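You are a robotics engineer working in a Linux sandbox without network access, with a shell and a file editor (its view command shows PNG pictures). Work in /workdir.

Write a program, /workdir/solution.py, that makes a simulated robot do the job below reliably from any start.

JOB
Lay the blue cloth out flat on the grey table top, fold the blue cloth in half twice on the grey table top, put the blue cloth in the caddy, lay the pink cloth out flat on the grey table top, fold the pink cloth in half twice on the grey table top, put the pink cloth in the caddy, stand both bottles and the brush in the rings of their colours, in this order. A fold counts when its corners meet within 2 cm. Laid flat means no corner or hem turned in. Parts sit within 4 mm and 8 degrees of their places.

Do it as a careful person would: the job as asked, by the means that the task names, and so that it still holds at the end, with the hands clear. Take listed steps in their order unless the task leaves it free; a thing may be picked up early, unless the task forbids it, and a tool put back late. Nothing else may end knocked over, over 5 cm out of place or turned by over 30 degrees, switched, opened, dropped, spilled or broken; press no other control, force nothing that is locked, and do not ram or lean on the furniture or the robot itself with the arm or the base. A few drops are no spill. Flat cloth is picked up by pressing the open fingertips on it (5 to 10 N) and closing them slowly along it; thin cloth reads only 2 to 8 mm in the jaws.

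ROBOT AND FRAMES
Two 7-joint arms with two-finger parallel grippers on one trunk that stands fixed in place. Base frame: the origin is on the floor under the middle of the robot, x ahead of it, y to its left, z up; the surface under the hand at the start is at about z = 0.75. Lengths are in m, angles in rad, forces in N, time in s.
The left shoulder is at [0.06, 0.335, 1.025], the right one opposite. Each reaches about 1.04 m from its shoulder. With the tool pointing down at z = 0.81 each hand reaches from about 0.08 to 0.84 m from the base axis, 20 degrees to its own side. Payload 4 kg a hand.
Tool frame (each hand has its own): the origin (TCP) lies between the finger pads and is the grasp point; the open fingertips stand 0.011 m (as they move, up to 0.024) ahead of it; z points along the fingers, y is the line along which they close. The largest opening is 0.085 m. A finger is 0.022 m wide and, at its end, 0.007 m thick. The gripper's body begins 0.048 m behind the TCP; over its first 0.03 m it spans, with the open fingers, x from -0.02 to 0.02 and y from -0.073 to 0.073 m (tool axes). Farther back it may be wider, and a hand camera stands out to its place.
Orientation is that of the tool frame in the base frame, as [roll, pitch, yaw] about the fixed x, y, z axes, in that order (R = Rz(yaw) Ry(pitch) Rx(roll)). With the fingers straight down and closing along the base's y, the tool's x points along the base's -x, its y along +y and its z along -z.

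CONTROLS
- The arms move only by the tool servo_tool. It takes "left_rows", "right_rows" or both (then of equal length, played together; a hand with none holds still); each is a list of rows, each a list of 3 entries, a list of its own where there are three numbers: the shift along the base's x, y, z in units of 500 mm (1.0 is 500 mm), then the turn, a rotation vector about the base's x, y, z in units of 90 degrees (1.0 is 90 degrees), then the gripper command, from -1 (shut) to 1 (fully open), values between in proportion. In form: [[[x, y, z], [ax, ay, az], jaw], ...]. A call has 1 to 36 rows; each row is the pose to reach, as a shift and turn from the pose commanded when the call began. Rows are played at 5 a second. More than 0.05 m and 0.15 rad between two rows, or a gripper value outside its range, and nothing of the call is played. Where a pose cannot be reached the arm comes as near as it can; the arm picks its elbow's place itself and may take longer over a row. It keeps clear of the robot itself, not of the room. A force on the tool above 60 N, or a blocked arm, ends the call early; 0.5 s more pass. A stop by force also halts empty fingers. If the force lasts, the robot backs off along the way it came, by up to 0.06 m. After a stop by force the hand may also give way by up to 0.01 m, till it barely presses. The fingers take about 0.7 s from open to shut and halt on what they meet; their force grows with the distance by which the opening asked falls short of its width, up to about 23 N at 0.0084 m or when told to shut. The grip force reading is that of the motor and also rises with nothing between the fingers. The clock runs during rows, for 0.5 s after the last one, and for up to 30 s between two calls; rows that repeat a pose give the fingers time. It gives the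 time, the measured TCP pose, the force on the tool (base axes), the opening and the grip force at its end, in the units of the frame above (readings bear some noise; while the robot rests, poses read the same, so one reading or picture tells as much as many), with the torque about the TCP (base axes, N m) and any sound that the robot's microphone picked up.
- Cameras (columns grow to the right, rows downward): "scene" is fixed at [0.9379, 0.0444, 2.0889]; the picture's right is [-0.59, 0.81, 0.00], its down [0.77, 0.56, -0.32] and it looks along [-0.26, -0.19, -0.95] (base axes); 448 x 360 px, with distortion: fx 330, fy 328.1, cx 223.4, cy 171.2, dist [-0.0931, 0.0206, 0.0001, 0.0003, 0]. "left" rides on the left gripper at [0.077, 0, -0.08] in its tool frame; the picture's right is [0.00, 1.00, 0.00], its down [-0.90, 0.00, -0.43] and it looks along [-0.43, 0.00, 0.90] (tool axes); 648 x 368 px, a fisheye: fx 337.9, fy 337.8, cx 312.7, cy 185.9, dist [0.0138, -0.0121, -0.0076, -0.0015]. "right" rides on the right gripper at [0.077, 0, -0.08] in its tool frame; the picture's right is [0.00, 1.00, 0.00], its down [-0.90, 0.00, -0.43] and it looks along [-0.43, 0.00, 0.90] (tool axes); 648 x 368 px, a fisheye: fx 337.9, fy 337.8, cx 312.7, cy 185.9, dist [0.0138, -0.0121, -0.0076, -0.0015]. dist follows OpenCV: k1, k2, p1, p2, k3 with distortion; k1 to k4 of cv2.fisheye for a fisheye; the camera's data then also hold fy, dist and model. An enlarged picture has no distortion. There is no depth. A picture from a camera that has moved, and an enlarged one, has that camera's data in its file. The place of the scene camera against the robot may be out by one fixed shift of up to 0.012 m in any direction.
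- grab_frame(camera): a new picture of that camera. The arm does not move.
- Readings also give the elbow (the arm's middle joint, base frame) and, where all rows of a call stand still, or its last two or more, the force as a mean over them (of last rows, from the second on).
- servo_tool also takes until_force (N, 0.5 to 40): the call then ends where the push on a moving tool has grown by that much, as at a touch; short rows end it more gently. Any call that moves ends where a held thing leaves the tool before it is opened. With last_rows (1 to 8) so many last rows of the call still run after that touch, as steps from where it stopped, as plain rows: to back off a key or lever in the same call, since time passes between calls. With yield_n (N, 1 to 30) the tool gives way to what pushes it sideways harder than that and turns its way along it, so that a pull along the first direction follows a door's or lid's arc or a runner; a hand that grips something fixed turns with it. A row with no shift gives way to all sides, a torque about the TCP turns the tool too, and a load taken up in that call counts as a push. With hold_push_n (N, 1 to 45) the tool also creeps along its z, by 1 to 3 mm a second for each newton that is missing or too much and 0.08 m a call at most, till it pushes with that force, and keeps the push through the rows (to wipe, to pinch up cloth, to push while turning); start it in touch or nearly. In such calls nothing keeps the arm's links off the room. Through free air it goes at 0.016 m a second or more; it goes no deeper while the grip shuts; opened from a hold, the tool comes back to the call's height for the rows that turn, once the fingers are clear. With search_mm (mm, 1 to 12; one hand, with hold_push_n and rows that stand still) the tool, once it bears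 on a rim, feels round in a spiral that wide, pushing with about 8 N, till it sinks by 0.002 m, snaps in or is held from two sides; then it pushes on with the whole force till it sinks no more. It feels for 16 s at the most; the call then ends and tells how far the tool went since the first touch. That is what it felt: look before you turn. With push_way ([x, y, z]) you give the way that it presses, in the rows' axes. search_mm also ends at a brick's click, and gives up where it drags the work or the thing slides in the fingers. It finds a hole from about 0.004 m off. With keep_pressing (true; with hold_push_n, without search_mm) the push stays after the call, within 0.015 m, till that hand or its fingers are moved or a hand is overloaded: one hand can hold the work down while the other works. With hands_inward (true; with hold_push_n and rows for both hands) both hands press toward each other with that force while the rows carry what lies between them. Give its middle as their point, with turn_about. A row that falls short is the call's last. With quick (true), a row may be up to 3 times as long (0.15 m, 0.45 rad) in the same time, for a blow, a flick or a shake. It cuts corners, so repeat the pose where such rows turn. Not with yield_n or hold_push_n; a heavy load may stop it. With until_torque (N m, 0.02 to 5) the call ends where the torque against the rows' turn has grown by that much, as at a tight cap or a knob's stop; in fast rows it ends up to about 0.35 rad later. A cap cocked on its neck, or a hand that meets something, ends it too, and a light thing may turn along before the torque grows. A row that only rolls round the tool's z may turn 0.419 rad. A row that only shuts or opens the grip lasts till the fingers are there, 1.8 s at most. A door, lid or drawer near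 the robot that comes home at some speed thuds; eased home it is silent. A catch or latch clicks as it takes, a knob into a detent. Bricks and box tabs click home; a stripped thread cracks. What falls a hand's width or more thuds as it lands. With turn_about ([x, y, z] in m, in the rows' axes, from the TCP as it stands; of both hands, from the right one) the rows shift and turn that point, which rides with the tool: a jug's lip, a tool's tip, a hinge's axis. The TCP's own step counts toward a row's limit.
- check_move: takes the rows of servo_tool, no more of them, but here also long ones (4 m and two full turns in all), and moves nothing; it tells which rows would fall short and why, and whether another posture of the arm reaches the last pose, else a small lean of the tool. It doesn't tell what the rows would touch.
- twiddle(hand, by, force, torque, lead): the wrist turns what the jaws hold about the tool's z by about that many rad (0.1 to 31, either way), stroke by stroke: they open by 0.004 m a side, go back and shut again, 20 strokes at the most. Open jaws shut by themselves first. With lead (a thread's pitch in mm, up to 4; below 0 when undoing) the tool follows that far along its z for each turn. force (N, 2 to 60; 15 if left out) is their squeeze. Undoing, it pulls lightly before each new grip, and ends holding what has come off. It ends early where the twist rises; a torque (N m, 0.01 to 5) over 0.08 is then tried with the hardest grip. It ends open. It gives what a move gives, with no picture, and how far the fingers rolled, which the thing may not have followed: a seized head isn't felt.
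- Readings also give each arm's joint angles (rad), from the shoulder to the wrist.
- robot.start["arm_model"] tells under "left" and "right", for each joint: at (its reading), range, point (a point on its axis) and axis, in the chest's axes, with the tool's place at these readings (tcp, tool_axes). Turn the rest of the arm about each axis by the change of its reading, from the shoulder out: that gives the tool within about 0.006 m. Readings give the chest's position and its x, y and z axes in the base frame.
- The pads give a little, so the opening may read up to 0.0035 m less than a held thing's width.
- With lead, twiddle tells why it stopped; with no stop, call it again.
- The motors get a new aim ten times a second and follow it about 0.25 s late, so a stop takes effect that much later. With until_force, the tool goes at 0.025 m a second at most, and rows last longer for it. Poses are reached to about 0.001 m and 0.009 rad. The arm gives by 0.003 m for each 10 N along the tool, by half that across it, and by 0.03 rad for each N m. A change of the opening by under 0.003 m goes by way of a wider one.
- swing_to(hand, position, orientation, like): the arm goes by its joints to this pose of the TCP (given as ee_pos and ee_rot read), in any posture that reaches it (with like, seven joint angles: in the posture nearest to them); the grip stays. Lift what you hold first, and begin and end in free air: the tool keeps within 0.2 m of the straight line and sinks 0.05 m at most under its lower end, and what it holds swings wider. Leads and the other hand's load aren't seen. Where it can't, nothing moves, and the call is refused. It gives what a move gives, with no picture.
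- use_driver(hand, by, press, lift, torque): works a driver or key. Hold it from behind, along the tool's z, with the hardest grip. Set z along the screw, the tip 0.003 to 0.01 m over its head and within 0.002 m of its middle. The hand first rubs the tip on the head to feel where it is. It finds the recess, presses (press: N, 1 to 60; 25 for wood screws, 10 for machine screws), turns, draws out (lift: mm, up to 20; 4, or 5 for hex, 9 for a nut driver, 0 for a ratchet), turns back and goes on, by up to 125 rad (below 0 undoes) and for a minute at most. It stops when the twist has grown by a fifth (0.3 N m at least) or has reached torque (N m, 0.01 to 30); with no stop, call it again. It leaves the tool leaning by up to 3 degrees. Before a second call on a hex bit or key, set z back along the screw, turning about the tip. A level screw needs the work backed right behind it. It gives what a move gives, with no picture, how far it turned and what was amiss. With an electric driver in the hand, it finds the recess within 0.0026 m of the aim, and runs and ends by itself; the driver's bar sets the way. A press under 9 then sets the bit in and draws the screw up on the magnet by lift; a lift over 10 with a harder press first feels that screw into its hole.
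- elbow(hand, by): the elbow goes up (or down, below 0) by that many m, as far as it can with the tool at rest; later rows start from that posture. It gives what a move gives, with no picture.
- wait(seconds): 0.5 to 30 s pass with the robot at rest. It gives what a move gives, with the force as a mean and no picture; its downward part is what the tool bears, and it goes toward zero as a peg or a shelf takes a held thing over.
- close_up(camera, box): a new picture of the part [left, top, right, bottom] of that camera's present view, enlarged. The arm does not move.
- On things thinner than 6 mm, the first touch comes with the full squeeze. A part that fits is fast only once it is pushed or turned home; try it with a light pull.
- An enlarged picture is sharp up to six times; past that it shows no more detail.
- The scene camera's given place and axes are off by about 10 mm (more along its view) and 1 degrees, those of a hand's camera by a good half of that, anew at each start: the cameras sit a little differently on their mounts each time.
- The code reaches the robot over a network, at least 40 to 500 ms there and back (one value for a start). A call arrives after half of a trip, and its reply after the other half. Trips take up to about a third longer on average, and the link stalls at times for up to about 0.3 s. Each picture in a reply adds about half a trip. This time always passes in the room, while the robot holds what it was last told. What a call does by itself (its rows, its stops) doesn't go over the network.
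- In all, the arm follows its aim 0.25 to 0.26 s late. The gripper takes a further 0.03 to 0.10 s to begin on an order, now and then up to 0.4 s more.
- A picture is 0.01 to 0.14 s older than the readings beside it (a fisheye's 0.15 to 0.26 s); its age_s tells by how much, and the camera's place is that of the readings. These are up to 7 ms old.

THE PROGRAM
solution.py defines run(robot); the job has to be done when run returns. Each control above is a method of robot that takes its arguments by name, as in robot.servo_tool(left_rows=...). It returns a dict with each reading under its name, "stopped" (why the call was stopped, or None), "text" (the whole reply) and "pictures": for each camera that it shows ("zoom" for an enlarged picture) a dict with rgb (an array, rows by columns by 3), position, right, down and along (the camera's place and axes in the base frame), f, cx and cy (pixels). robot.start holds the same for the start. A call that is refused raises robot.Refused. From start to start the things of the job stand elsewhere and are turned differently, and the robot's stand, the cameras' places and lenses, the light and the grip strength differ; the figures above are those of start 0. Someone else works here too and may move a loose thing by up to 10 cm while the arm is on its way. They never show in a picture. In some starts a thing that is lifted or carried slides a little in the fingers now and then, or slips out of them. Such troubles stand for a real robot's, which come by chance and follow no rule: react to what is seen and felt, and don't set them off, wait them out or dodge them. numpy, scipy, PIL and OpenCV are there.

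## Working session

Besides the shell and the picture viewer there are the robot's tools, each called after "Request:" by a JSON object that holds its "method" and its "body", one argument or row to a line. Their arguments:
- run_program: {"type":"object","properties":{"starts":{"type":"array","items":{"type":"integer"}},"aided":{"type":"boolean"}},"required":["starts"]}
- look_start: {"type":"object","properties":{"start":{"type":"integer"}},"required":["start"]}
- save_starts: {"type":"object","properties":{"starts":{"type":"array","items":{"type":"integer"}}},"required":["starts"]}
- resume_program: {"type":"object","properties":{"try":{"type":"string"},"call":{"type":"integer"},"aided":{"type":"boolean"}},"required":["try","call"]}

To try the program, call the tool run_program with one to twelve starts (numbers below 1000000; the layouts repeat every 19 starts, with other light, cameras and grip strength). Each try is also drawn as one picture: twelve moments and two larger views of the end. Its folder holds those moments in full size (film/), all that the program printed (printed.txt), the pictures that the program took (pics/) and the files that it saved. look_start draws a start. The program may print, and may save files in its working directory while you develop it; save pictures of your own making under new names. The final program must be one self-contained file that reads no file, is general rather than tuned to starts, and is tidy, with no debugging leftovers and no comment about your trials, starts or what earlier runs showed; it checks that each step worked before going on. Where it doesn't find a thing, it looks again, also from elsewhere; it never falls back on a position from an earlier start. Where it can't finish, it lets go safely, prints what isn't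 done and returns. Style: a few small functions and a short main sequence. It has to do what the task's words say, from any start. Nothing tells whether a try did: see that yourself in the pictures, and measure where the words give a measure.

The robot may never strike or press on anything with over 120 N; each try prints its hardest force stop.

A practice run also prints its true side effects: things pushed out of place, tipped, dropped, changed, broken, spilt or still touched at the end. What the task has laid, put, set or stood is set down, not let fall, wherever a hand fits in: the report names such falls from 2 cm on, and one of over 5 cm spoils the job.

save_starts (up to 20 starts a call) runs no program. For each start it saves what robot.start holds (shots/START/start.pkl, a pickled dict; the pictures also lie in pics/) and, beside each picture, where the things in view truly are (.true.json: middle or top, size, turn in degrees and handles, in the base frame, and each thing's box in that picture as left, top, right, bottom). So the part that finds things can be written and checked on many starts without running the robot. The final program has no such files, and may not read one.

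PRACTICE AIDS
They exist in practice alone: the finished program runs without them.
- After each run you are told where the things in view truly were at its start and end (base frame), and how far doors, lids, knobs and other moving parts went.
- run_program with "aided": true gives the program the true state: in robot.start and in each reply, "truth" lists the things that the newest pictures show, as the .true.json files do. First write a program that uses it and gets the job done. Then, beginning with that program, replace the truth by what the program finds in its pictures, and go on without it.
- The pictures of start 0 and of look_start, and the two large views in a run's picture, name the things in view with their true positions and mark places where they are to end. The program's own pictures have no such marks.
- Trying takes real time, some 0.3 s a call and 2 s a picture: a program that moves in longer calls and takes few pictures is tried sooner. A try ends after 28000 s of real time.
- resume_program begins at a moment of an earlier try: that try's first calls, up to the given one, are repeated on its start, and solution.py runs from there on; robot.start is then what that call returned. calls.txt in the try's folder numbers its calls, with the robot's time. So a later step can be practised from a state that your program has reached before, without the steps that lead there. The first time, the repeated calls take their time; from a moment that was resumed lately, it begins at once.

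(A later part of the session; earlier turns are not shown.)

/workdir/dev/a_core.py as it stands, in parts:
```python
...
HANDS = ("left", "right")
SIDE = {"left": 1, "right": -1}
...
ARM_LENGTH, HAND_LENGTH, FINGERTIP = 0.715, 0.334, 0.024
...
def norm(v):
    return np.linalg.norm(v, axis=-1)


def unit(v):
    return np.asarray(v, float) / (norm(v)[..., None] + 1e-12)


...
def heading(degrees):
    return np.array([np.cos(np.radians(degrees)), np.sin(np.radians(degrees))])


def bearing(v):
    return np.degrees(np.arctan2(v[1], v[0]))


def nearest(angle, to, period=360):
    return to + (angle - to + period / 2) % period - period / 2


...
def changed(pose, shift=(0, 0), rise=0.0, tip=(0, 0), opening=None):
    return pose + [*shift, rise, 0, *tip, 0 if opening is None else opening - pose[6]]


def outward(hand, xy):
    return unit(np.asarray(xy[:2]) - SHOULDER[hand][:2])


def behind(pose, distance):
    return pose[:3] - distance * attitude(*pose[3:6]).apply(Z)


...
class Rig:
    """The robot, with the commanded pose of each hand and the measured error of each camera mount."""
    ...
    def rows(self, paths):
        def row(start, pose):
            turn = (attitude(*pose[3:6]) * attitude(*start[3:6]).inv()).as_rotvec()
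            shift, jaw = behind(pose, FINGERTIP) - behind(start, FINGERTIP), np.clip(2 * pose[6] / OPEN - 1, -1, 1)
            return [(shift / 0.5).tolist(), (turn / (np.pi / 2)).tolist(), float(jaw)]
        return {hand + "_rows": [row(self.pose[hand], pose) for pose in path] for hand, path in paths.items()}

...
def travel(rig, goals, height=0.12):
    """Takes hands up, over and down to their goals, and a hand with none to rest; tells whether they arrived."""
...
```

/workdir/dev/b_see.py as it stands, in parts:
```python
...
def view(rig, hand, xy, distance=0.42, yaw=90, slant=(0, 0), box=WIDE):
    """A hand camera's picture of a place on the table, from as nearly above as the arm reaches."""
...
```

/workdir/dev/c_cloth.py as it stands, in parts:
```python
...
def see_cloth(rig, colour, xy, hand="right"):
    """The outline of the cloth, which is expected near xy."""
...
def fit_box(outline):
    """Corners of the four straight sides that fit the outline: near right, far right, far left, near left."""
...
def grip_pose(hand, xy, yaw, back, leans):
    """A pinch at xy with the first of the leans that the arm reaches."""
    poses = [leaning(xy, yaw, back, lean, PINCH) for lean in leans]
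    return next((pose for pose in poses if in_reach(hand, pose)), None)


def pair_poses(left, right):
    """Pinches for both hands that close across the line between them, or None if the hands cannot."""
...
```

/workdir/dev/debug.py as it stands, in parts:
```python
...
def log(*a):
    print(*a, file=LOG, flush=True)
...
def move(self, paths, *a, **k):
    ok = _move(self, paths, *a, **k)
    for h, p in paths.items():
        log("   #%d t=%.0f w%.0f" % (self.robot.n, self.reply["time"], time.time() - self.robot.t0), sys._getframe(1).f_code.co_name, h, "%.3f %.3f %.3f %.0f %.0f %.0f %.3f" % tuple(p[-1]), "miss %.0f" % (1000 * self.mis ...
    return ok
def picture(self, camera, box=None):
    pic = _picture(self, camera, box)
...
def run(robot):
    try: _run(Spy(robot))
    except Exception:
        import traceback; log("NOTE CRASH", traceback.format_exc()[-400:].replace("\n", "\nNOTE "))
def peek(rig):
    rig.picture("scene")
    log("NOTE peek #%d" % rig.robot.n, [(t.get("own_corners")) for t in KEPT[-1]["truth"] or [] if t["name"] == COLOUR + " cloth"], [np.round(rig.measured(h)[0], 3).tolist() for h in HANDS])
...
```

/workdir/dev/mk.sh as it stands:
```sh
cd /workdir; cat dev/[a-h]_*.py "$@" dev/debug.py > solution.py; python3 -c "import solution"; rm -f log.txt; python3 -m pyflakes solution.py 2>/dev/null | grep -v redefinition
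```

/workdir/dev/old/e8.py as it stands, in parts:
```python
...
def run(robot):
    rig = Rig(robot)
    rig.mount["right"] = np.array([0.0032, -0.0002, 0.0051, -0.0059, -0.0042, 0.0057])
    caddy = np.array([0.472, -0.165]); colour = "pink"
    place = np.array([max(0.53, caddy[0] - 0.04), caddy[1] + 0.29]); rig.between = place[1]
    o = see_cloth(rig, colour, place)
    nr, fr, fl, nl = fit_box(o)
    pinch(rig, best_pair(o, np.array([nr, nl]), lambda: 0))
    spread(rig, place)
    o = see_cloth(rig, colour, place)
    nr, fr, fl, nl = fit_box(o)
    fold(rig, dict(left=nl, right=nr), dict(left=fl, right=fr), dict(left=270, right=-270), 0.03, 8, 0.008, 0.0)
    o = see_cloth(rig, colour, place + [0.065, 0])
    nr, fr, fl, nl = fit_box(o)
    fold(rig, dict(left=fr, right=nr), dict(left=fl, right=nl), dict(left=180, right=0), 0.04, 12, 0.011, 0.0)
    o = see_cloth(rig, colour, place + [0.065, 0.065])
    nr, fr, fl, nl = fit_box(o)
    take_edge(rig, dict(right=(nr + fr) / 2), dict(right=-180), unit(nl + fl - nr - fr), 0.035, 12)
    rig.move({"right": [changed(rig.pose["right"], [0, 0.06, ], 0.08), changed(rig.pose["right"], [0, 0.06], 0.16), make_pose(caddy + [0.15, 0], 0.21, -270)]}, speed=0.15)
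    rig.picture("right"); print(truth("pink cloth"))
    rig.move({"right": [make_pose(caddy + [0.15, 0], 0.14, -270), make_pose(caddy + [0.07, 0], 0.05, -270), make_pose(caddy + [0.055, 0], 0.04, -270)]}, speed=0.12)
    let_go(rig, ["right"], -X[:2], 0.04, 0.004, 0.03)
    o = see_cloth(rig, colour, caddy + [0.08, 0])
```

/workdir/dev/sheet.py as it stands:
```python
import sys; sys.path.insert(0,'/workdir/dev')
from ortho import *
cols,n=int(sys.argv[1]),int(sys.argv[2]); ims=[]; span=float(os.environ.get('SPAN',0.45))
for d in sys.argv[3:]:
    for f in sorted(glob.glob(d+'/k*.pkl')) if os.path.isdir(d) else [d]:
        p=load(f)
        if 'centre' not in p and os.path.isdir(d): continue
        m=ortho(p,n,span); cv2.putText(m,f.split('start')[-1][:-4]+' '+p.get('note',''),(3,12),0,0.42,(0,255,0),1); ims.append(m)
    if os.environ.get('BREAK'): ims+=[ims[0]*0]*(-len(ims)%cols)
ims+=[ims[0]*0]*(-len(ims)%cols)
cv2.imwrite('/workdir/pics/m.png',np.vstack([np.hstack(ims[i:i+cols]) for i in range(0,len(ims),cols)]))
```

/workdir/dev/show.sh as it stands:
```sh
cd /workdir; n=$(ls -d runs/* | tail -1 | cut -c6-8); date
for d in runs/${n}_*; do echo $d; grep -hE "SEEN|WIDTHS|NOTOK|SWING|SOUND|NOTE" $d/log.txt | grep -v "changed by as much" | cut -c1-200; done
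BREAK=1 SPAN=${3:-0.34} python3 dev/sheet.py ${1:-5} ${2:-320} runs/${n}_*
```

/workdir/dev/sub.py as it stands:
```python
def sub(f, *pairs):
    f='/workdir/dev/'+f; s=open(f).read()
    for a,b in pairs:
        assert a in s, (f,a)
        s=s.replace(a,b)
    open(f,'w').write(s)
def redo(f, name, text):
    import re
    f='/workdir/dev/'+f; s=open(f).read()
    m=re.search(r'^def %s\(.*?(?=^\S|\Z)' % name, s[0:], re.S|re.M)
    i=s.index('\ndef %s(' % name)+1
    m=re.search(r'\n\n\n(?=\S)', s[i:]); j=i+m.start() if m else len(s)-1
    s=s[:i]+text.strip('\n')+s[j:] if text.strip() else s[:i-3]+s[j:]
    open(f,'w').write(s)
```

```bash
sh /workdir/dev/show.sh 12 160 | cut -c1-170 | grep -vE "WIDTHS|cover 0\.[2-8].* 0\.(7[89]|8)[0-9]*$" | head -120
```

```text
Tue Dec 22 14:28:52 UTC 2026
runs/019_start0
SEEN k002 #6 t=9 pink cover 0.24 [[36, 182, 334, 158], [3, 4, 80, 48], 44] [[0.639, 0.203, 0.751], [0.68, 0.13, 0.751], [0.837, 0.171, 0.752], [0.807, 0.206, 0.754]] 0.22
SEEN k004 #18 t=34 blue cover 0.32 [[150, 161, 157, 176], [37, 2, 34, 1], 19] [[0.471, 0.272, 0.751], [0.48, 0.179, 0.751], [0.438, 0.265, 0.786], [0.472, 0.394, 0.752]] 
SEEN k005 #28 t=57 blue cover 0.48 [[343, 355, 195, 271], [1, 180, 0, 103], 41] [[0.467, -0.062, 0.765], [0.595, -0.162, 0.751], [0.555, -0.094, 0.755], [0.561, 0.104, 0.
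SEEN k014 #55 t=96 blue cover 0.47 [[334, 346, 191, 267], [1, 172, 0, 100], 40] [[0.467, -0.062, 0.765], [0.595, -0.162, 0.751], [0.555, -0.094, 0.755], [0.561, 0.104, 0.
SEEN k015 #66 t=129 blue cover 0.79 [[189, 296, 274, 204], [1, 33, 10, 20], 36] [[0.619, -0.043, 0.751], [0.457, -0.244, 0.751], [0.324, -0.156, 0.741], [0.393, 0.074, 0.
SEEN k016 #77 t=154 blue cover 0.45 [[651, 248, 200, 715], [517, 0, 88, 2], 48] [[0.511, -0.022, 0.752], [0.515, -0.158, 0.751], [0.483, -0.015, 0.751], [0.602, 0.081, 0.
SEEN k017 #88 t=186 blue cover 0.56 [[208, 345, 174, 145], [1, 73, 21, 3], 63] [[0.521, -0.131, 0.751], [0.459, -0.221, 0.764], [0.567, 0.004, 0.751], [0.423, 0.102, 0.75
SEEN k018 #99 t=217 blue cover 0.96 [[248, 260, 254, 259], [7, 3, 12, 3], 10] [[0.615, -0.233, 0.751], [0.367, -0.176, 0.755], [0.405, 0.063, 0.763], [0.647, 0.016, 0.762
   #100 t=221 w406 travel left 0.378 -0.181 0.781 168 6 -1 0.033 miss 105 w 0.0329 F [0.4, 0.4, 0.0] q 1.1 0.7 0.2 1.3 -0.0 1.1 -0.9 elb 0.09 NOTOK 
   #100 t=221 w406 travel right 0.593 -0.226 0.781 -192 -4 1 0.033 miss 90 w 0.0327 F [0.7, 0.4, -0.2] q 0.5 0.8 0.6 1.3 -0.4 1.3 -0.1 elb -0.20 NOTOK 
SEEN k019 #103 t=225 blue cover 0.96 [[249, 260, 253, 259], [7, 3, 12, 3], 10] [[0.615, -0.233, 0.751], [0.367, -0.176, 0.755], [0.405, 0.063, 0.763], [0.647, 0.016, 0.76
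SEEN k020 #114 t=253 blue cover 1.00 [[263, 260, 259, 260], [9, 3, 12, 3], 8] [[0.63, -0.236, 0.751], [0.376, -0.192, 0.751], [0.407, 0.056, 0.761], [0.651, 0.016, 0.762]
SEEN k021 #125 t=280 blue cover 1.00 [[263, 259, 260, 262], [12, 3, 11, 2], 8] [[0.633, -0.232, 0.751], [0.388, -0.197, 0.751], [0.401, 0.054, 0.761], [0.647, 0.02, 0.762
   #129 t=291 w533 pinch left 0.417 0.032 0.778 173 6 -1 0.000 miss 14 w 0.0017 F [-0.6, 0.7, 1.4] q 0.4 0.7 -0.4 1.9 0.6 0.6 -1.2 elb 0.22 NOTOK 
   #129 t=291 w533 pinch right 0.630 0.007 0.778 -187 -4 0 0.000 miss 7 w 0.0016 F [0.4, 0.7, 0.4] q 0.7 1.2 0.8 0.8 -0.8 1.4 -0.3 elb -0.07 NOTOK 
SEEN k022 #136 t=309 blue cover 0.97 [[252, 265, 255, 256], [8, 1, 10, 1], 8] [[0.657, -0.216, 0.755], [0.663, 0.033, 0.761], [0.409, 0.057, 0.751], [0.402, -0.182, 0.758
   #141 t=322 w593 spread left 0.730 0.046 1.040 270 35 -8 0.000 miss 126 w 0.0 F [0.3, -0.3, -0.6] q 0.4 0.5 -0.2 1.4 0.2 0.8 -2.2 elb 0.26 NOTOK in row 7 (left hand): t
   #141 t=322 w593 spread right 0.730 -0.175 1.040 -270 35 8 0.000 miss 128 w 0.0018 F [-0.1, 0.4, 0.1] q 1.0 0.8 1.5 1.6 -1.2 1.3 -1.0 elb -0.06 NOTOK in row 7 (left han
SEEN k023 #148 t=339 blue cover 0.37 [[173, 277, 215, 232], [33, 14, 82, 1], 25] [[0.531, -0.178, 0.755], [0.571, -0.052, 0.761], [0.456, 0.126, 0.75], [0.564, -0.034, 0.
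NOTE CRASH ent call last):
NOTE   File "solution.py", line 733, in run
NOTE     try: _run(Spy(robot))
NOTE          ~~~~^^^^^^^^^^^^
NOTE   File "solution.py", line 663, in run
NOTE     box = fit_box(flatten(rig, colour, place))
NOTE                   ~~~~~~~^^^^^^^^^^^^^^^^^^^^
NOTE   File "solution.py", line 575, in flatten
NOTE     raise Unfinished(f"the {colour} cloth does not lie flat")
NOTE <run_path>.Unfinished: the blue cloth does not lie flat
NOTE 
runs/019_start17
  SWING {'hand': 'right', 'position': [0.52, -0.365, 1.034], 'orientation': [3.141592653589793, 4.440892098500626e-16, 0.5235987755982989], 'like': [0.3, 0.4, 0.1, 1.4, 0
SEEN k002 #7 t=10 blue cover 0.31 [[189, 230, 260, 180], [65, 4, 112, 1], 35] [[0.467, 0.151, 0.751], [0.438, 0.047, 0.751], [0.422, 0.152, 0.788], [0.515, 0.243, 0.751]]
  SWING {'hand': 'left', 'position': [0.52, 0.165, 1.034], 'orientation': [-3.141592653589793, 0.0, 1.221730476396031], 'like': [0.3, 0.4, 0.1, 1.4, 0, 1.35, -1.570796326
SEEN k003 #18 t=40 blue cover 0.39 [[177, 231, 190, 232], [67, 6, 88, 5], 36] [[0.591, -0.099, 0.751], [0.492, -0.029, 0.751], [0.565, 0.024, 0.751], [0.559, 0.026, 0.765
SEEN k012 #45 t=72 blue cover 0.40 [[181, 234, 192, 236], [70, 5, 92, 5], 37] [[0.591, -0.099, 0.751], [0.492, -0.029, 0.751], [0.565, 0.024, 0.751], [0.559, 0.026, 0.765
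SEEN k013 #56 t=102 blue cover 0.59 [[261, 324, 161, 159], [2, 39, 66, 1], 45] [[0.38, -0.203, 0.767], [0.591, -0.055, 0.754], [0.481, 0.047, 0.754], [0.509, 0.012, 0.753
SEEN k015 #70 t=131 blue cover 0.41 [[207, 106, 148, 381], [103, 4, 2, 59], 71] [[0.608, -0.058, 0.751], [0.516, 0.077, 0.751], [0.529, 0.159, 0.751], [0.594, 0.117, 0.75
SEEN k016 #81 t=158 blue cover 0.44 [[185, 96, 141, 314], [1, 0, 3, 1], 41] [[0.392, -0.184, 0.763], [0.544, -0.02, 0.752], [0.408, 0.107, 0.752], [0.555, -0.034, 0.755]]
SEEN k017 #92 t=184 blue cover 0.80 [[264, 262, 197, 217], [7, 18, 8, 6], 27] [[0.6, -0.126, 0.774], [0.525, 0.107, 0.755], [0.39, 0.039, 0.76], [0.376, -0.185, 0.763]] 0
SEEN k018 #103 t=208 blue cover 0.98 [[262, 259, 247, 262], [5, 4, 2, 5], 8] [[0.42, -0.199, 0.751], [0.397, 0.055, 0.751], [0.652, 0.085, 0.762], [0.676, -0.17, 0.751]] 
SEEN k019 #114 t=232 blue cover 1.00 [[262, 263, 256, 259], [1, 2, 4, 1], 4] [[0.629, -0.234, 0.759], [0.663, 0.019, 0.757], [0.407, 0.069, 0.753], [0.374, -0.196, 0.762]
NOTE peek #119 [[[0.624, -0.233, 0.76], [0.659, 0.019, 0.756], [0.429, 0.058, 0.78], [0.396, -0.193, 0.782]]] [[0.427, 0.047, 0.772], [0.398, -0.179, 0.773]]
NOTE behind left 0
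NOTE behind right 0
SEEN k023 #126 t=252 blue cover 0.50 [[131, 258, 127, 265], [1, 3, 1, 9], 8] [[0.626, -0.234, 0.758], [0.666, 0.016, 0.754], [0.659, 0.028, 0.757], [0.626, -0.229, 0.757]
NOTE peek #131 [[[0.626, -0.234, 0.759], [0.669, 0.018, 0.751], [0.668, 0.01, 0.776], [0.626, -0.228, 0.758]]] [[0.553, 0.025, 0.77], [0.644, 0.003, 0.767]]
NOTE behind left 0
NOTE behind right 1129
SEEN k028 #141 t=278 blue cover 0.26 [[133, 137, 132, 124], [2, 3, 1, 2], 7] [[0.626, -0.235, 0.756], [0.581, -0.101, 0.77], [0.632, -0.228, 0.775], [0.627, -0.228, 0.755
NOTE peek #147 [[[0.713, -0.31, 0.762], [0.722, -0.364, 0.893], [0.745, -0.324, 0.757], [0.713, -0.314, 0.756]]] [[0.518, 0.165, 1.013], [0.722, -0.365, 0.876]]
SEEN k030 #152 t=299 blue cover 0.24 [[117, 133, 149, 117], [6, 13, 5, 5], 9] [[0.71, -0.309, 0.757], [0.582, -0.368, 0.772], [0.721, -0.317, 0.771], [0.72, -0.317, 0.758
SEEN k032 #157 t=304 pink cover 0.31 [[188, 166, 166, 133], [7, 66, 1, 11], 42] [[0.636, 0.296, 0.751], [0.669, 0.22, 0.751], [0.824, 0.213, 0.751], [0.774, 0.331, 0.754]
SEEN k033 #167 t=329 pink cover 0.35 [[179, 87, 157, 323], [54, 0, 1, 36], 23] [[0.526, 0.082, 0.751], [0.562, 0.02, 0.751], [0.567, -0.093, 0.751], [0.638, -0.06, 0.751]
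SEEN k034 #178 t=360 pink cover 0.57 [[224, 364, 269, 167], [1, 112, 25, 19], 35] [[0.4, 0.038, 0.754], [0.603, -0.06, 0.752], [0.455, -0.194, 0.751], [0.495, -0.075, 0.7
SEEN k035 #189 t=385 pink cover 0.97 [[251, 259, 256, 257], [1, 3, 7, 1], 6] [[0.656, 0.049, 0.754], [0.401, 0.051, 0.761], [0.396, -0.201, 0.767], [0.644, -0.203, 0.752]
NOTE peek #194 [[[0.654, 0.047, 0.754], [0.423, 0.046, 0.789], [0.411, -0.203, 0.771], [0.644, -0.203, 0.752]]] [[0.423, 0.033, 0.77], [0.411, -0.189, 0.772]]
NOTE behind left 0
NOTE behind right 0
SEEN k039 #201 t=404 pink cover 0.50 [[124, 256, 133, 269], [5, 1, 6, 4], 8] [[0.672, 0.045, 0.752], [0.668, 0.047, 0.753], [0.644, -0.202, 0.763], [0.639, -0.204, 0.751]
NOTE peek #206 [[[0.668, 0.055, 0.751], [0.662, 0.056, 0.751], [0.639, -0.2, 0.763], [0.634, -0.202, 0.751]]] [[0.559, 0.046, 0.771], [0.655, 0.032, 0.767]]
NOTE behind left 100
NOTE behind right 1169
SEEN k044 #216 t=430 pink cover 0.24 [[115, 117, 142, 139], [5, 4, 7, 3], 12] [[0.563, -0.097, 0.762], [0.561, -0.138, 0.76], [0.635, -0.211, 0.763], [0.629, -0.21, 0.751
NOTE peek #222 [[[0.424, -0.356, 0.887], [0.469, -0.258, 0.752], [0.569, -0.246, 0.751], [0.574, -0.26, 0.763]]] [[0.518, 0.165, 1.012], [0.424, -0.367, 0.874]]
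SEEN k047 #230 t=455 pink cover 0.28 [[102, 148, 163, 120], [4, 4, 17, 23], 30] [[0.542, -0.356, 0.762], [0.469, -0.257, 0.753], [0.57, -0.243, 0.751], [0.577, -0.256, 0.
runs/019_start2
SEEN k002 #6 t=7 pink cover 0.31 [[176, 165, 142, 206], [87, 2, 11, 4], 46] [[0.555, 0.405, 0.751], [0.559, 0.308, 0.751], [0.698, 0.228, 0.751], [0.672, 0.368, 0.757]] 0
SEEN k004 #18 t=34 blue cover 0.29 [[126, 144, 137, 175], [22, 1, 11, 11], 13] [[0.378, 0.494, 0.751], [0.392, 0.423, 0.761], [0.373, 0.483, 0.801], [0.404, 0.559, 0.751]
SEEN k005 #28 t=58 blue cover 0.40 [[144, 130, 172, 317], [16, 1, 1, 49], 27] [[0.465, 0.089, 0.758], [0.597, 0.085, 0.752], [0.584, 0.118, 0.751], [0.57, 0.307, 0.76]] 0
SEEN k014 #55 t=93 blue cover 0.39 [[143, 130, 169, 314], [16, 1, 1, 49], 27] [[0.465, 0.089, 0.758], [0.597, 0.085, 0.752], [0.584, 0.118, 0.751], [0.57, 0.307, 0.76]] 0
SEEN k015 #66 t=117 blue cover 0.74 [[322, 217, 166, 259], [9, 55, 1, 22], 39] [[0.398, 0.019, 0.752], [0.651, 0.084, 0.751], [0.562, 0.151, 0.755], [0.439, 0.235, 0.751]
SEEN k016 #77 t=142 blue cover 0.99 [[255, 256, 259, 262], [2, 5, 3, 2], 6] [[0.393, 0.009, 0.758], [0.377, 0.274, 0.764], [0.634, 0.297, 0.751], [0.646, 0.036, 0.754]] 0
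NOTE peek #82 [[[0.418, 0.012, 0.779], [0.397, 0.276, 0.782], [0.633, 0.299, 0.751], [0.646, 0.036, 0.754]]] [[0.399, 0.258, 0.772], [0.416, 0.03, 0.774]]
NOTE behind left 0
NOTE behind right 0
SEEN k020 #89 t=164 blue cover 0.51 [[128, 262, 133, 265], [2, 3, 1, 2], 5] [[0.658, 0.04, 0.757], [0.624, 0.299, 0.752], [0.638, 0.299, 0.751], [0.648, 0.036, 0.752]] 0.
NOTE peek #94 [[[0.648, 0.043, 0.758], [0.624, 0.275, 0.776], [0.631, 0.3, 0.751], [0.639, 0.04, 0.752]]] [[0.621, 0.275, 0.769], [0.524, 0.272, 0.769]]
NOTE behind left 1115
NOTE behind right 258
SEEN k024 #101 t=184 blue cover 0.25 [[129, 130, 136, 127], [7, 6, 2, 3], 6] [[0.651, 0.043, 0.756], [0.64, 0.038, 0.76], [0.596, 0.142, 0.766], [0.642, 0.04, 0.751]] 0.2
NOTE peek #107 [[[0.624, -0.109, 0.755], [0.645, -0.131, 0.755], [0.628, -0.105, 0.769], [0.62, -0.116, 0.756]]] [[0.52, 0.365, 1.009], [0.621, -0.164, 0.875]]
SEEN k026 #112 t=206 blue cover 0.28 [[127, 148, 153, 132], [1, 2, 15, 6], 11] [[0.624, -0.109, 0.759], [0.628, -0.126, 0.761], [0.594, -0.096, 0.755], [0.619, -0.116, 0.
SEEN k028 #117 t=212 pink cover 0.24 [[82, 104, 250, 138], [9, 1, 27, 32], 44] [[0.642, 0.499, 0.751], [0.703, 0.581, 0.754], [0.512, 0.525, 0.769], [0.599, 0.567, 0.76]]
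SEEN k029 #127 t=238 pink cover 0.33 [[127, 306, 221, 180], [13, 5, 118, 1], 28] [[0.586, 0.057, 0.752], [0.629, 0.181, 0.751], [0.52, 0.285, 0.751], [0.542, 0.188, 0.75]
SEEN k030 #138 t=271 pink cover 0.62 [[128, 264, 354, 184], [0, 1, 57, 40], 60] [[0.42, 0.015, 0.757], [0.605, 0.198, 0.751], [0.404, 0.357, 0.753], [0.524, 0.175, 0.751]
SEEN k031 #149 t=295 pink cover 0.35 [[136, 134, 134, 334], [34, 9, 1, 23], 29] [[0.506, 0.005, 0.755], [0.58, 0.121, 0.753], [0.512, 0.274, 0.753], [0.521, 0.16, 0.756]]
SEEN k033 #163 t=328 pink cover 0.48 [[155, 113, 164, 326], [5, 4, 0, 0], 37] [[0.382, 0.042, 0.753], [0.554, 0.179, 0.75], [0.407, 0.363, 0.751], [0.514, 0.151, 0.751]] 
SEEN k034 #174 t=357 pink cover 0.85 [[225, 254, 228, 254], [1, 6, 3, 1], 7] [[0.395, 0.014, 0.752], [0.399, 0.263, 0.752], [0.611, 0.277, 0.76], [0.598, 0.022, 0.751]] 0
SEEN k035 #185 t=384 pink cover 0.99 [[260, 265, 255, 257], [1, 9, 11, 3], 8] [[0.637, -0.012, 0.752], [0.64, 0.238, 0.751], [0.402, 0.266, 0.751], [0.39, 0.01, 0.763]] 0
SEEN k036 #196 t=408 pink cover 0.99 [[265, 266, 252, 257], [1, 8, 11, 4], 8] [[0.656, 0.001, 0.751], [0.643, 0.25, 0.751], [0.404, 0.267, 0.751], [0.399, 0.01, 0.76]] 0.
SEEN k037 #207 t=434 pink cover 0.34 [[193, 347, 167, 77], [1, 93, 26, 4], 30] [[0.52, 0.139, 0.752], [0.59, 0.074, 0.764], [0.484, 0.107, 0.758], [0.534, 0.29, 0.762]] 0
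SEEN k038 #218 t=466 pink cover 0.45 [[177, 157, 148, 390], [75, 1, 8, 16], 37] [[0.464, 0.07, 0.751], [0.396, 0.01, 0.768], [0.5, 0.118, 0.753], [0.409, 0.297, 0.758]] 0
SEEN k040 #232 t=499 pink cover 0.29 [[116, 91, 167, 287], [10, 1, 2, 72], 31] [[0.447, 0.202, 0.755], [0.512, 0.182, 0.765], [0.522, 0.322, 0.758], [0.56, 0.188, 0.752]]
NOTE CRASH ent call last):
NOTE   File "solution.py", line 733, in run
NOTE     try: _run(Spy(robot))
NOTE          ~~~~^^^^^^^^^^^^
NOTE   File "solution.py", line 663, in run
NOTE     box = fit_box(flatten(rig, colour, place))
NOTE                   ~~~~~~~^^^^^^^^^^^^^^^^^^^^
NOTE   File "solution.py", line 575, in flatten
NOTE     raise Unfinished(f"the {colour} cloth does not lie flat")
NOTE <run_path>.Unfinished: the pink cloth does not lie flat
NOTE 
runs/019_start5
SEEN k002 #6 t=8 pink cover 0.31 [[188, 218, 195, 182], [1, 85, 13, 47], 34] [[0.597, 0.372, 0.751], [0.613, 0.289, 0.751], [0.729, 0.2, 0.751], [0.736, 0.335, 0.757]] 0.
SEEN k006 #22 t=38 blue cover 0.27 [[119, 54, 182, 270], [36, 0, 7, 58], 61] [[0.422, 0.344, 0.751], [0.38, 0.241, 0.751], [0.364, 0.308, 0.775], [0.488, 0.398, 0.751]] 0
SEEN k007 #32 t=60 blue cover 0.42 [[252, 441, 156, 114], [3, 127, 47, 10], 27] [[0.513, 0.046, 0.76], [0.564, 0.23, 0.767], [0.545, 0.088, 0.75], [0.582, -0.071, 0.758]]
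SEEN k016 #59 t=95 blue cover 0.43 [[261, 451, 157, 113], [5, 131, 48, 10], 27] [[0.513, 0.046, 0.76], [0.564, 0.23, 0.767], [0.545, 0.088, 0.75], [0.582, -0.071, 0.758]]
SEEN k017 #70 t=125 blue cover 0.64 [[227, 380, 212, 120], [2, 48, 71, 1], 69] [[0.372, 0.116, 0.751], [0.451, 0.285, 0.771], [0.592, 0.083, 0.751], [0.403, -0.027, 0.759
SEEN k018 #81 t=150 blue cover 0.39 [[150, 223, 180, 283], [40, 1, 62, 3], 27] [[0.529, 0.135, 0.751], [0.563, 0.259, 0.769], [0.509, 0.083, 0.751], [0.514, -0.015, 0.763
SEEN k019 #92 t=180 blue cover 0.66 [[232, 306, 179, 205], [6, 10, 49, 10], 23] [[0.357, 0.181, 0.751], [0.446, 0.272, 0.768], [0.592, 0.07, 0.751], [0.392, -0.035, 0.758
SEEN k020 #103 t=203 blue cover 0.97 [[252, 249, 265, 263], [2, 1, 21, 5], 14] [[0.661, -0.026, 0.766], [0.653, 0.201, 0.751], [0.413, 0.219, 0.752], [0.412, -0.038, 0.75
SEEN k021 #114 t=227 blue cover 0.97 [[263, 262, 245, 258], [3, 6, 17, 7], 13] [[0.4, 0.208, 0.751], [0.64, 0.202, 0.763], [0.661, -0.041, 0.751], [0.408, -0.039, 0.763]]
   #115 t=234 w445 travel left 0.422 -0.034 0.781 179 6 -0 0.033 miss 120 w 0.0334 F [0.9, 0.4, 0.5] q 0.0 0.9 -1.3 1.6 1.0 1.3 -1.7 elb 0.32 NOTOK 
   #115 t=234 w445 travel right 0.641 -0.036 0.781 -181 -4 0 0.033 miss 89 w 0.0325 F [-0.9, 0.1, -0.6] q 0.5 1.0 0.3 0.7 -0.3 1.5 -0.4 elb -0.15 NOTOK 
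  SWING {'hand': 'left', 'position': [0.52, 0.315, 1.034], 'orientation': [-3.141592653589793, 0.0, 1.221730476396031], 'like': [0.3, 0.4, 0.1, 1.4, 0, 1.35, -1.570796326
```

```bash
cd /workdir; cat > dev/brief.py <<'E'
import sys,re,glob,numpy as np,itertools
n=sys.argv[1] if len(sys.argv)>1 else sorted(glob.glob('/workdir/runs/*'))[-1].split('/')[-1][:3]
for d in sorted(glob.glob(f'/workdir/runs/{n}*')):
    out=[];col=None
    for l in open(d+'/log.txt'):
        w=l.split()
        if l.startswith('SEEN'):
            if w[4]!=col: col=w[4]; out.append('\n  '+col+' '+w[3])
            s='%s%s:%s'%(w[1][1:].lstrip('0'),w[2],w[6][2:] if w[6][0]=='0' else '100')
            m=re.findall(r'\[\[.*?\]\]|\[\[.*?\d\]',l[l.index(']',l.index(']',l.index(']')+1)+1):])
            if m:
                c=np.array(eval(m[0])); D=np.linalg.norm(c[:,None]-c[None],axis=2)*1000
                e=min((D[0,1],D[2,3]),(D[1,2],D[0,3]),key=max)
                if D.max()<70: s+='{F2 %.0f/%.0f}'%(D.max(),1000*np.linalg.norm((c[:,None]-c[None])[...,:2],axis=2).max())
                elif max(e)<45: s+='{F1 %.0f,%.0f}'%e
                elif float(w[6])>0.9: s+='{%s z%.0f}'%(w[-2][2:],(float(w[-1])-.75)*1000)
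            out.append(s)
        elif l.startswith('WIDTHS'): out.append('w'+','.join('%.1f'%(1000*x) for x in eval(l[7:])))
        elif 'NOTOK' in l and 'changed by as much' not in l and int(w[13])>20: out.append('!%s %s %s m%s %s'%(w[0],w[3],w[4][0],w[13],l.split('NOTOK')[1].strip()[22:50]))
        elif 'SWING' in l: out.append('S'+w[2][1])
        elif l.startswith('NOTE') and 'peek' not in l and 'File' not in l and '~~' not in l and '^^' not in l: out.append('('+l[5:90].strip()+')')
        elif 'SOUND' in l: out.append(l.strip()[:60])
    print(d.split('/')[-1],*out)
E
python3 dev/brief.py 019_start[569]; BREAK=1 SPAN=0.36 python3 dev/sheet.py 8 220 runs/019_start0/k0{15,17,18,20,21,22}.pkl runs/019_start5/k0{19,20,21}.pkl runs/019_start2/k0{15,16,20,24,26,34,35,36}.pkl runs/019_start17/k0{19,23,28,30,35,39,44}.pkl
```

```text
019_start5 
  pink t=8 2#6:31 w1.5 
  blue t=38 6#22:27 w2.2 7#32:42 16#59:43 w2.4,1.6 17#70:64 w0.0,1.8 18#81:39 w2.8,2.1 19#92:66 w1.6,2.1 20#103:97{94 z16} w1.9,2.1 21#114:97{94 z13} !#115 travel l m120  !#115 travel r m89  w33.4,32.5 Sl 22#119:97{94 z13} w2.0,1.9 23#130:98{95 z13} w2.2,1.3 24#141:100{98 z13} w1.6,0.0 25#152:34 w2.5,2.2 (CRASH ent call last):) (try: _run(Spy(robot))) (box = fit_box(flatten(rig, colour, place))) (raise Unfinished(f"the {colour} cloth does not lie flat")) (<run_path>.Unfinished: the blue cloth does not lie flat) ()
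019_start6 
  pink t=8 2#6:26 w3.0 
  blue t=31 4#18:26 w2.0 5#28:42 14#55:39 w3.0,2.4 16#69:48 w1.8,2.4 17#80:91{89 z18} w1.7,0.0 19#93:34 w2.6,37.4 20#105:58 w2.1,2.5 21#116:95{91 z14} w1.7,1.6 22#127:97{93 z23} w2.1,2.0 23#138:98{94 z14} w1.6,1.8 (behind left 0) (behind right 0) 27#150:50{F1 33,6} !#151 travel r m48  w33.3,33.5 (behind left 0) (behind right 255) !#155 fold l m225  !#155 fold r m224  31#159:50{F1 33,6} (CRASH / 2, opening=opening) for h, pose in clamps.items()},) (return pose + [*shift, rise, 0, *tip, 0 if opening is None else opening - pose[6]) (TypeError: 'NoneType' object is not subscriptable) ()
019_start9 Sr 
  blue t=13 2#7:31 w1.8 4#20:48 14#50:48 w2.8,2.2 15#61:76 w1.7,1.6 !#67 spread l m107  the held thing left the too 16#74:32 w1.9,8.8 17#85:81 w0.0,0.2 18#92:79 w2.0,1.5 19#103:99{95 z14} w3.6,0.2 20#114:32 w2.5,8.9 21#125:72 w2.6,1.4 22#136:98{95 z16} w1.5,1.6 23#147:97{93 z12} !#148 travel l m113  !#148 travel r m90  w33.5,33.1 (CRASH ent call last):) (try: _run(Spy(robot))) (box = fit_box(flatten(rig, colour, place))) (raise Unfinished(f"the {colour} cloth does not lie flat")) (<run_path>.Unfinished: the blue cloth does not lie flat) ()
```

View /workdir/pics/m.png

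```text
read_image /workdir/pics/m.png failed: ret.returncode=1, ret.stderr=b'convert: the picture is 1760x5280 pixels; each side may be at most 4096\n'
```

```bash
cd /workdir; SPAN=0.34 python3 dev/sheet.py 8 240 runs/019_start0/k0{15,17,18,20,21,22}.pkl runs/019_start5/k0{19,20,21}.pkl runs/019_start2/k0{15,16,20,24,26,34,35,36}.pkl runs/019_start17/k0{19,23,28,30,35,39,44}.pkl
```

```text
(no output)
```

View /workdir/pics/m.png

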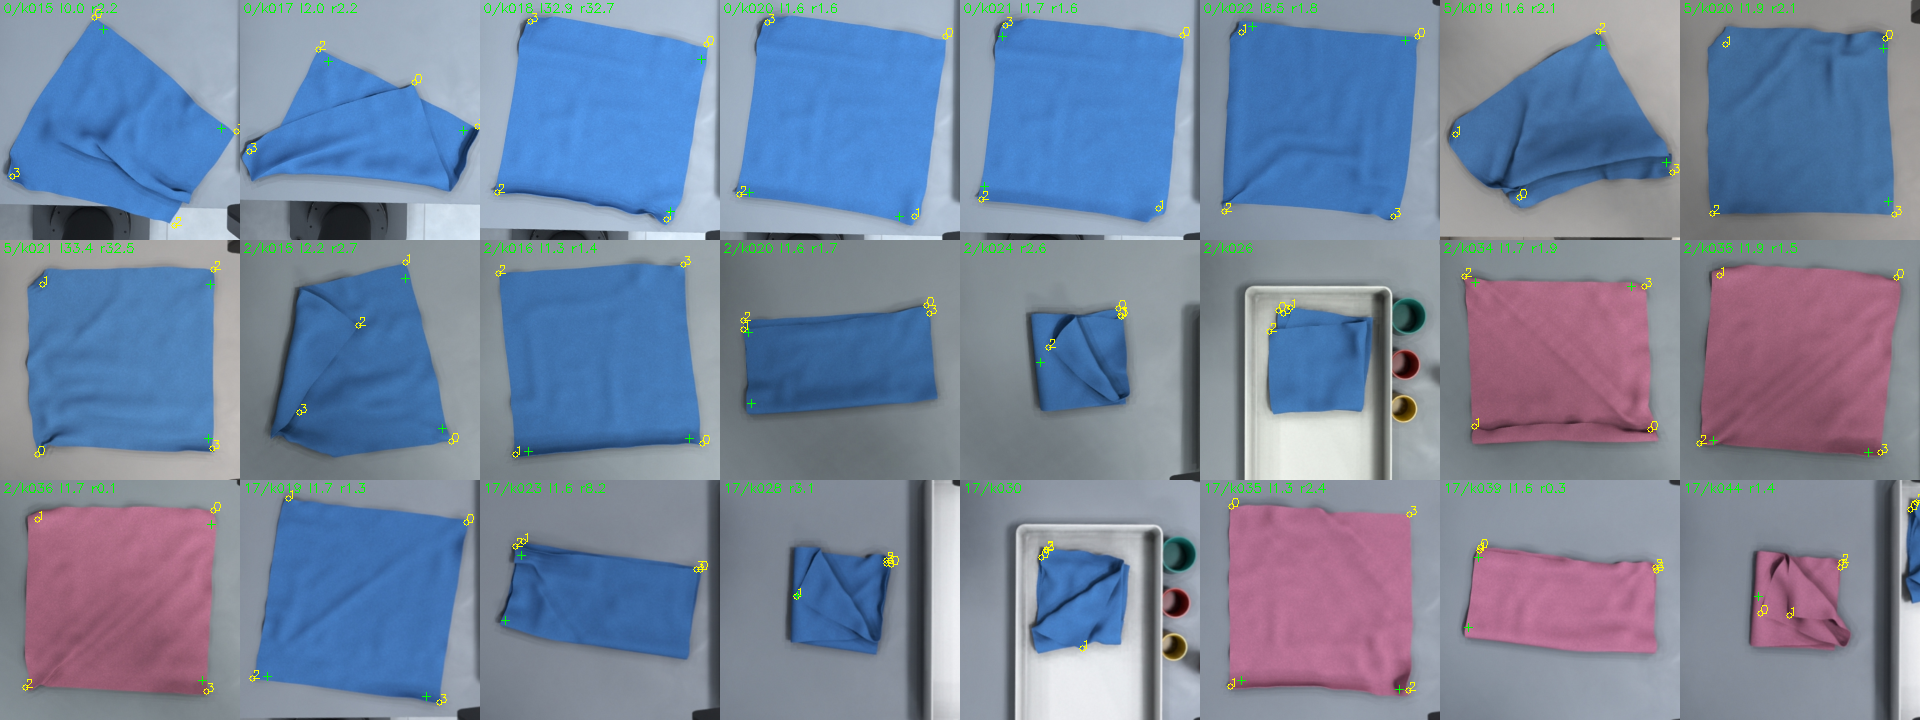

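```bash
cd /workdir; grep -h MOUNT runs/019_start{0,2,17}/log.txt | grep right; python3 - <<'E'
import sys; sys.path.insert(0,'/workdir/dev')
from sub import *
sub('debug.py',('''traceback.format_exc()[-400:].replace("\\n", "\\nNOTE "))''','''traceback.format_exc().split("\\n")[-2]); log(traceback.format_exc())'''))
E
cat > dev/e10.py <<'E'

ROUNDS = 10
INSET = 0.016
MOUNTS = {
E
for s in 0 2 5 6 9 17; do echo " $s: $(grep -h MOUNT runs/019_start$s/log.txt | tail -1 | cut -c7- | sed 's/left/"left"/;s/right/"right"/')," >> dev/e10.py; done
cat >> dev/e10.py <<'E'
}
CADDY = {0: [0.572, -0.365], 2: [0.472, -0.165], 5: [0.522, -0.215], 6: [0.622, -0.265], 9: [0.572, -0.315], 17: [0.572, -0.365]}
def begin(robot, start, colour):
    global COLOUR
    COLOUR = colour
    rig = Rig(robot)
    rig.mount = {h: np.array(m) for h, m in MOUNTS[start].items()}
    caddy = np.array(CADDY[start])
    place = np.array([max(0.53, caddy[0] - 0.05), caddy[1] + 0.3]); rig.between = place[1]
    return rig, caddy, place, colour
E
mv dev/e10.py dev/z.py
cat > dev/x.py <<'E'
def rub(rig, hand, xy, way, stations):
    yaw = nearest(bearing(way) + 90, 205 * SIDE[hand], 180)
    back = heading(yaw) * -np.sign(heading(yaw) @ outward(hand, xy))
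    pose = changed(grip_pose(hand, xy, yaw, back, range(0, 33, 4)), opening=0)
    travel(rig, {hand: changed(pose, rise=0.03)})
    rig.move({hand: [changed(pose, rise=0.003)]}, speed=0.05)
    rig.move({hand: [changed(pose, s * way, 0.003) for s in (0, 0.0001, 0.0002, 0.0003, *stations)]}, speed=0.03, hold_push_n=4)
    rig.move({hand: [changed(rig.pose[hand], rise=0.03)]}, speed=0.1)
def run(robot):
    rig, caddy, place, colour = begin(robot, 0, "blue")
    o = see_cloth(rig, colour, place)
    nr, fr, fl, nl = box = fit_box(o)
    P = pair_poses(nr, fr)
    r = robot.check_move(**rig.rows({h: [changed(p, rise=0.12), p] for h, p in P.items()})); print({k: v for k, v in r.items() if k != "truth"})
    r = robot.check_move(**rig.rows({h: [changed(p, rise=-0.02), p] for h, p in rig.pose.items()})); print(r["text"])
    for k, hand in ((2, "left"), (0, "right")):
        box = fit_box(o)
        way = unit(box[k] - box.mean(axis=0)); gap = norm(o - box[k]).min()
        rub(rig, hand, box[k] - (gap + 0.008) * way, way, (-2 * gap - 0.01, 2 * gap if k == 2 else 0))
        o = see_cloth(rig, colour, place)
E
sh dev/mk.sh dev/z.py dev/x.py
```

```text
MOUNT {left: [0.0008, -0.0011, -0.0009, -0.004, 0.011, -0.014], right: [0.0002, -0.0007, 0.0044, -0.008, 0.0009, 0.0082]}
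MOUNT {left: [0.0004, -0.003, 0.0078, 0.0092, 0.0011, -0.0111], right: [0.0036, -0.0001, 0.0042, -0.006, -0.0051, 0.0058]}
MOUNT {left: [-0.0006, -0.003, 0.0065, 0.0109, -0.001, -0.0087], right: [0.0012, 0.0035, -0.0003, -0.0021, 0.0016, -0.0043]}
```

Request:
{"method": "resume_program", "body": {
  "try": "019_start0",
  "call": 114,
  "aided": true
}}

```text
start 0: the program ran to its end; ended at 287 s after 19 calls; force stops 0; side effects: none; picture: runs/020_start0/film.png
truly, at the start (base frame, m): blue cloth middle [0.459, 0.261, 0.766], its own corners [[0.471, 0.272, 0.751], [0.48, 0.179, 0.751], [0.438, 0.265, 0.786], [0.472, 0.394, 0.752]], 31% lying open; grey table top top [0.75, -0.1, 0.75], turned 90.0 degrees; caddy top [0.572, -0.365, 0.754], turned -90.0 degrees; pink cloth middle [0.72, 0.175, 0.767], its own corners [[0.639, 0.203, 0.751], [0.68, 0.13, 0.751], [0.837, 0.171, 0.752], [0.807, 0.206, 0.754]], 22% lying open; spray bottle middle [0.379, -0.553, 0.81], turned 123.0 degrees; polish bottle middle [0.619, -0.582, 0.795], turned -88.0 degrees; dusting brush middle [0.44, -0.643, 0.798], turned -67.0 degrees; panel caddy middle [0.572, -0.388, 0.77], turned -90.0 degrees
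truly, at the end (base frame, m): blue cloth middle [0.534, -0.078, 0.752], its own corners [[0.646, -0.222, 0.751], [0.388, -0.189, 0.751], [0.422, 0.069, 0.761], [0.669, 0.029, 0.758]], 96% lying open; grey table top top [0.75, -0.1, 0.75], turned 90.0 degrees; caddy top [0.572, -0.365, 0.754], turned -90.0 degrees; pink cloth middle [0.677, 0.269, 0.762], its own corners [[0.73, 0.33, 0.751], [0.762, 0.214, 0.751], [0.643, 0.371, 0.751], [0.643, 0.35, 0.751]], 26% lying open; spray bottle middle [0.379, -0.553, 0.81], turned 123.0 degrees; polish bottle middle [0.619, -0.582, 0.795], turned -88.0 degrees; dusting brush middle [0.44, -0.643, 0.798], turned -67.0 degrees; panel caddy middle [0.572, -0.388, 0.77], turned -90.0 degrees
{'stopped': None, 'text': 'every row is in reach', 'every row is in reach': '', 'pictures': {}}
every row is in reach
```

```bash
cd /workdir; python3 dev/brief.py; grep SEEN runs/020*/log.txt | cut -c30-; SPAN=0.34 python3 dev/sheet.py 3 450 runs/020*
```

```text
020_start0 
  blue t=256 #3:100{97 z17} 1#12:100{96 z12} 2#19:100{96 z12}
 1.00 [[263, 260, 259, 260], [8, 3, 12, 3], 8] [[0.63, -0.236, 0.751], [0.376, -0.192, 0.751], [0.407, 0.056, 0.761], [0.651, 0.016, 0.762]] 0.97 0.767
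r 1.00 [[260, 262, 259, 259], [7, 3, 13, 3], 11] [[0.646, -0.222, 0.751], [0.39, -0.183, 0.751], [0.422, 0.069, 0.761], [0.669, 0.029, 0.758]] 0.96 0.762
r 1.00 [[260, 262, 259, 259], [5, 3, 13, 2], 11] [[0.646, -0.222, 0.751], [0.388, -0.189, 0.751], [0.422, 0.069, 0.761], [0.669, 0.029, 0.758]] 0.96 0.762
```

View /workdir/pics/m.png

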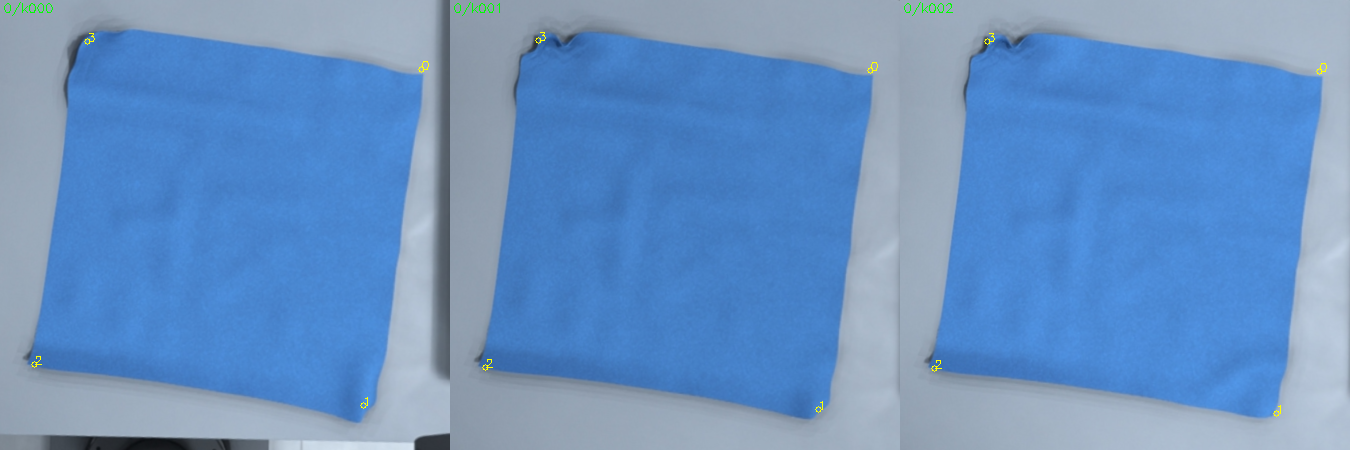

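```bash
cd /workdir; sed -n 100,101p runs/019_start0/calls.txt | cut -c1-300; python3 - <<'E'
import sys; sys.path.insert(0,'/workdir/dev')
from sub import *
sub('debug.py',('''    return ok
''','''    if not ok and "until_force" not in k: log("     TEXT", " | ".join(l for l in self.reply["text"].split("\\n") if not l.startswith(("left_", "right_", "chest", "time")))[:500])
    return ok
'''))
sub('x.py',('''    travel(rig, {hand: changed(pose, rise=0.03)})
    rig.move({hand: [changed(pose, rise=0.003)]}, speed=0.05)
''','''    travel(rig, {hand: changed(pose, stations[0] * way, 0.03)})
    rig.move({hand: [changed(pose, s * way, z) for s, z in ((stations[0], 0.003), (0.04, 0.003), (0.04, 0.02), (0, 0.02), (0, 0.003))]}, speed=0.05)
'''),('2 * gap if k == 2 else 0','0'),
('''    r = robot.check_move(**rig.rows({h: [changed(p, rise=0.12), p] for h, p in P.items()})); print({k: v for k, v in r.items() if k != "truth"})
    r = robot.check_move(**rig.rows({h: [changed(p, rise=-0.02), p] for h, p in rig.pose.items()})); print(r["text"])
''',''))
open('/workdir/dev/x.py','a').write('''    nr, fr, fl, nl = fit_box(o)
    for a, b in ((nr, fr), (fl, nl), (nl, fl)):
        P = pair_poses(a, b)
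        if not P: print("none"); continue
        P = {h: changed(p, rise=0.03) for h, p in P.items()}
        print(robot.check_move(**rig.rows({h: [changed(p, rise=0.09), p] for h, p in P.items()}))["text"])
        print(travel(rig, P), rig.reply["left_elbow"], rig.reply["right_elbow"], [behind(rig.pose[h], HAND_LENGTH).round(3) for h in HANDS])
        print(robot.check_move(**rig.rows({h: [p] for h, p in P.items()}))["text"])
        view(rig, "right", place)
''')
E
sh dev/mk.sh dev/z.py dev/x.py
```

```text
100 221.1 s servo_tool
101 223.9 s servo_tool
```

Request:
{"method": "resume_program", "body": {
  "try": "019_start0",
  "call": 114,
  "aided": true
}}

```text
start 0: the program ran to its end; ended at 319 s after 35 calls; force stops 0; side effects: none; picture: runs/021_start0/film.png
truly, at the start (base frame, m): blue cloth middle [0.459, 0.261, 0.766], its own corners [[0.471, 0.272, 0.751], [0.48, 0.179, 0.751], [0.438, 0.265, 0.786], [0.472, 0.394, 0.752]], 31% lying open; grey table top top [0.75, -0.1, 0.75], turned 90.0 degrees; caddy top [0.572, -0.365, 0.754], turned -90.0 degrees; pink cloth middle [0.72, 0.175, 0.767], its own corners [[0.639, 0.203, 0.751], [0.68, 0.13, 0.751], [0.837, 0.171, 0.752], [0.807, 0.206, 0.754]], 22% lying open; spray bottle middle [0.379, -0.553, 0.81], turned 123.0 degrees; polish bottle middle [0.619, -0.582, 0.795], turned -88.0 degrees; dusting brush middle [0.44, -0.643, 0.798], turned -67.0 degrees; panel caddy middle [0.572, -0.388, 0.77], turned -90.0 degrees
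truly, at the end (base frame, m): blue cloth middle [0.514, -0.094, 0.752], its own corners [[0.626, -0.238, 0.751], [0.376, -0.197, 0.751], [0.403, 0.054, 0.761], [0.652, 0.018, 0.752]], 97% lying open; grey table top top [0.75, -0.1, 0.75], turned 90.0 degrees; caddy top [0.572, -0.365, 0.754], turned -90.0 degrees; pink cloth middle [0.677, 0.269, 0.762], its own corners [[0.73, 0.33, 0.751], [0.762, 0.214, 0.751], [0.643, 0.371, 0.751], [0.643, 0.35, 0.751]], 26% lying open; spray bottle middle [0.379, -0.553, 0.81], turned 123.0 degrees; polish bottle middle [0.619, -0.582, 0.795], turned -88.0 degrees; dusting brush middle [0.44, -0.643, 0.798], turned -67.0 degrees; panel caddy middle [0.572, -0.388, 0.77], turned -90.0 degrees
every row is in reach
True [0.1879, 0.0223, 1.2805] [0.3903, -0.3018, 1.2835] [array([ 0.329, -0.201,  1.113]), array([ 0.647, -0.241,  1.114])]
every row is in reach
every row is in reach
True [0.4166, 0.167, 1.1756] [0.1574, -0.0424, 1.3169] [array([0.685, 0.016, 1.114]), array([0.37 , 0.057, 1.113])]
every row is in reach
every row is in reach
True [0.2577, 0.1961, 1.3711] [0.3692, -0.0827, 1.1711] [array([0.37 , 0.057, 1.113]), array([0.662, 0.016, 1.118])]
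every row is in reach
```

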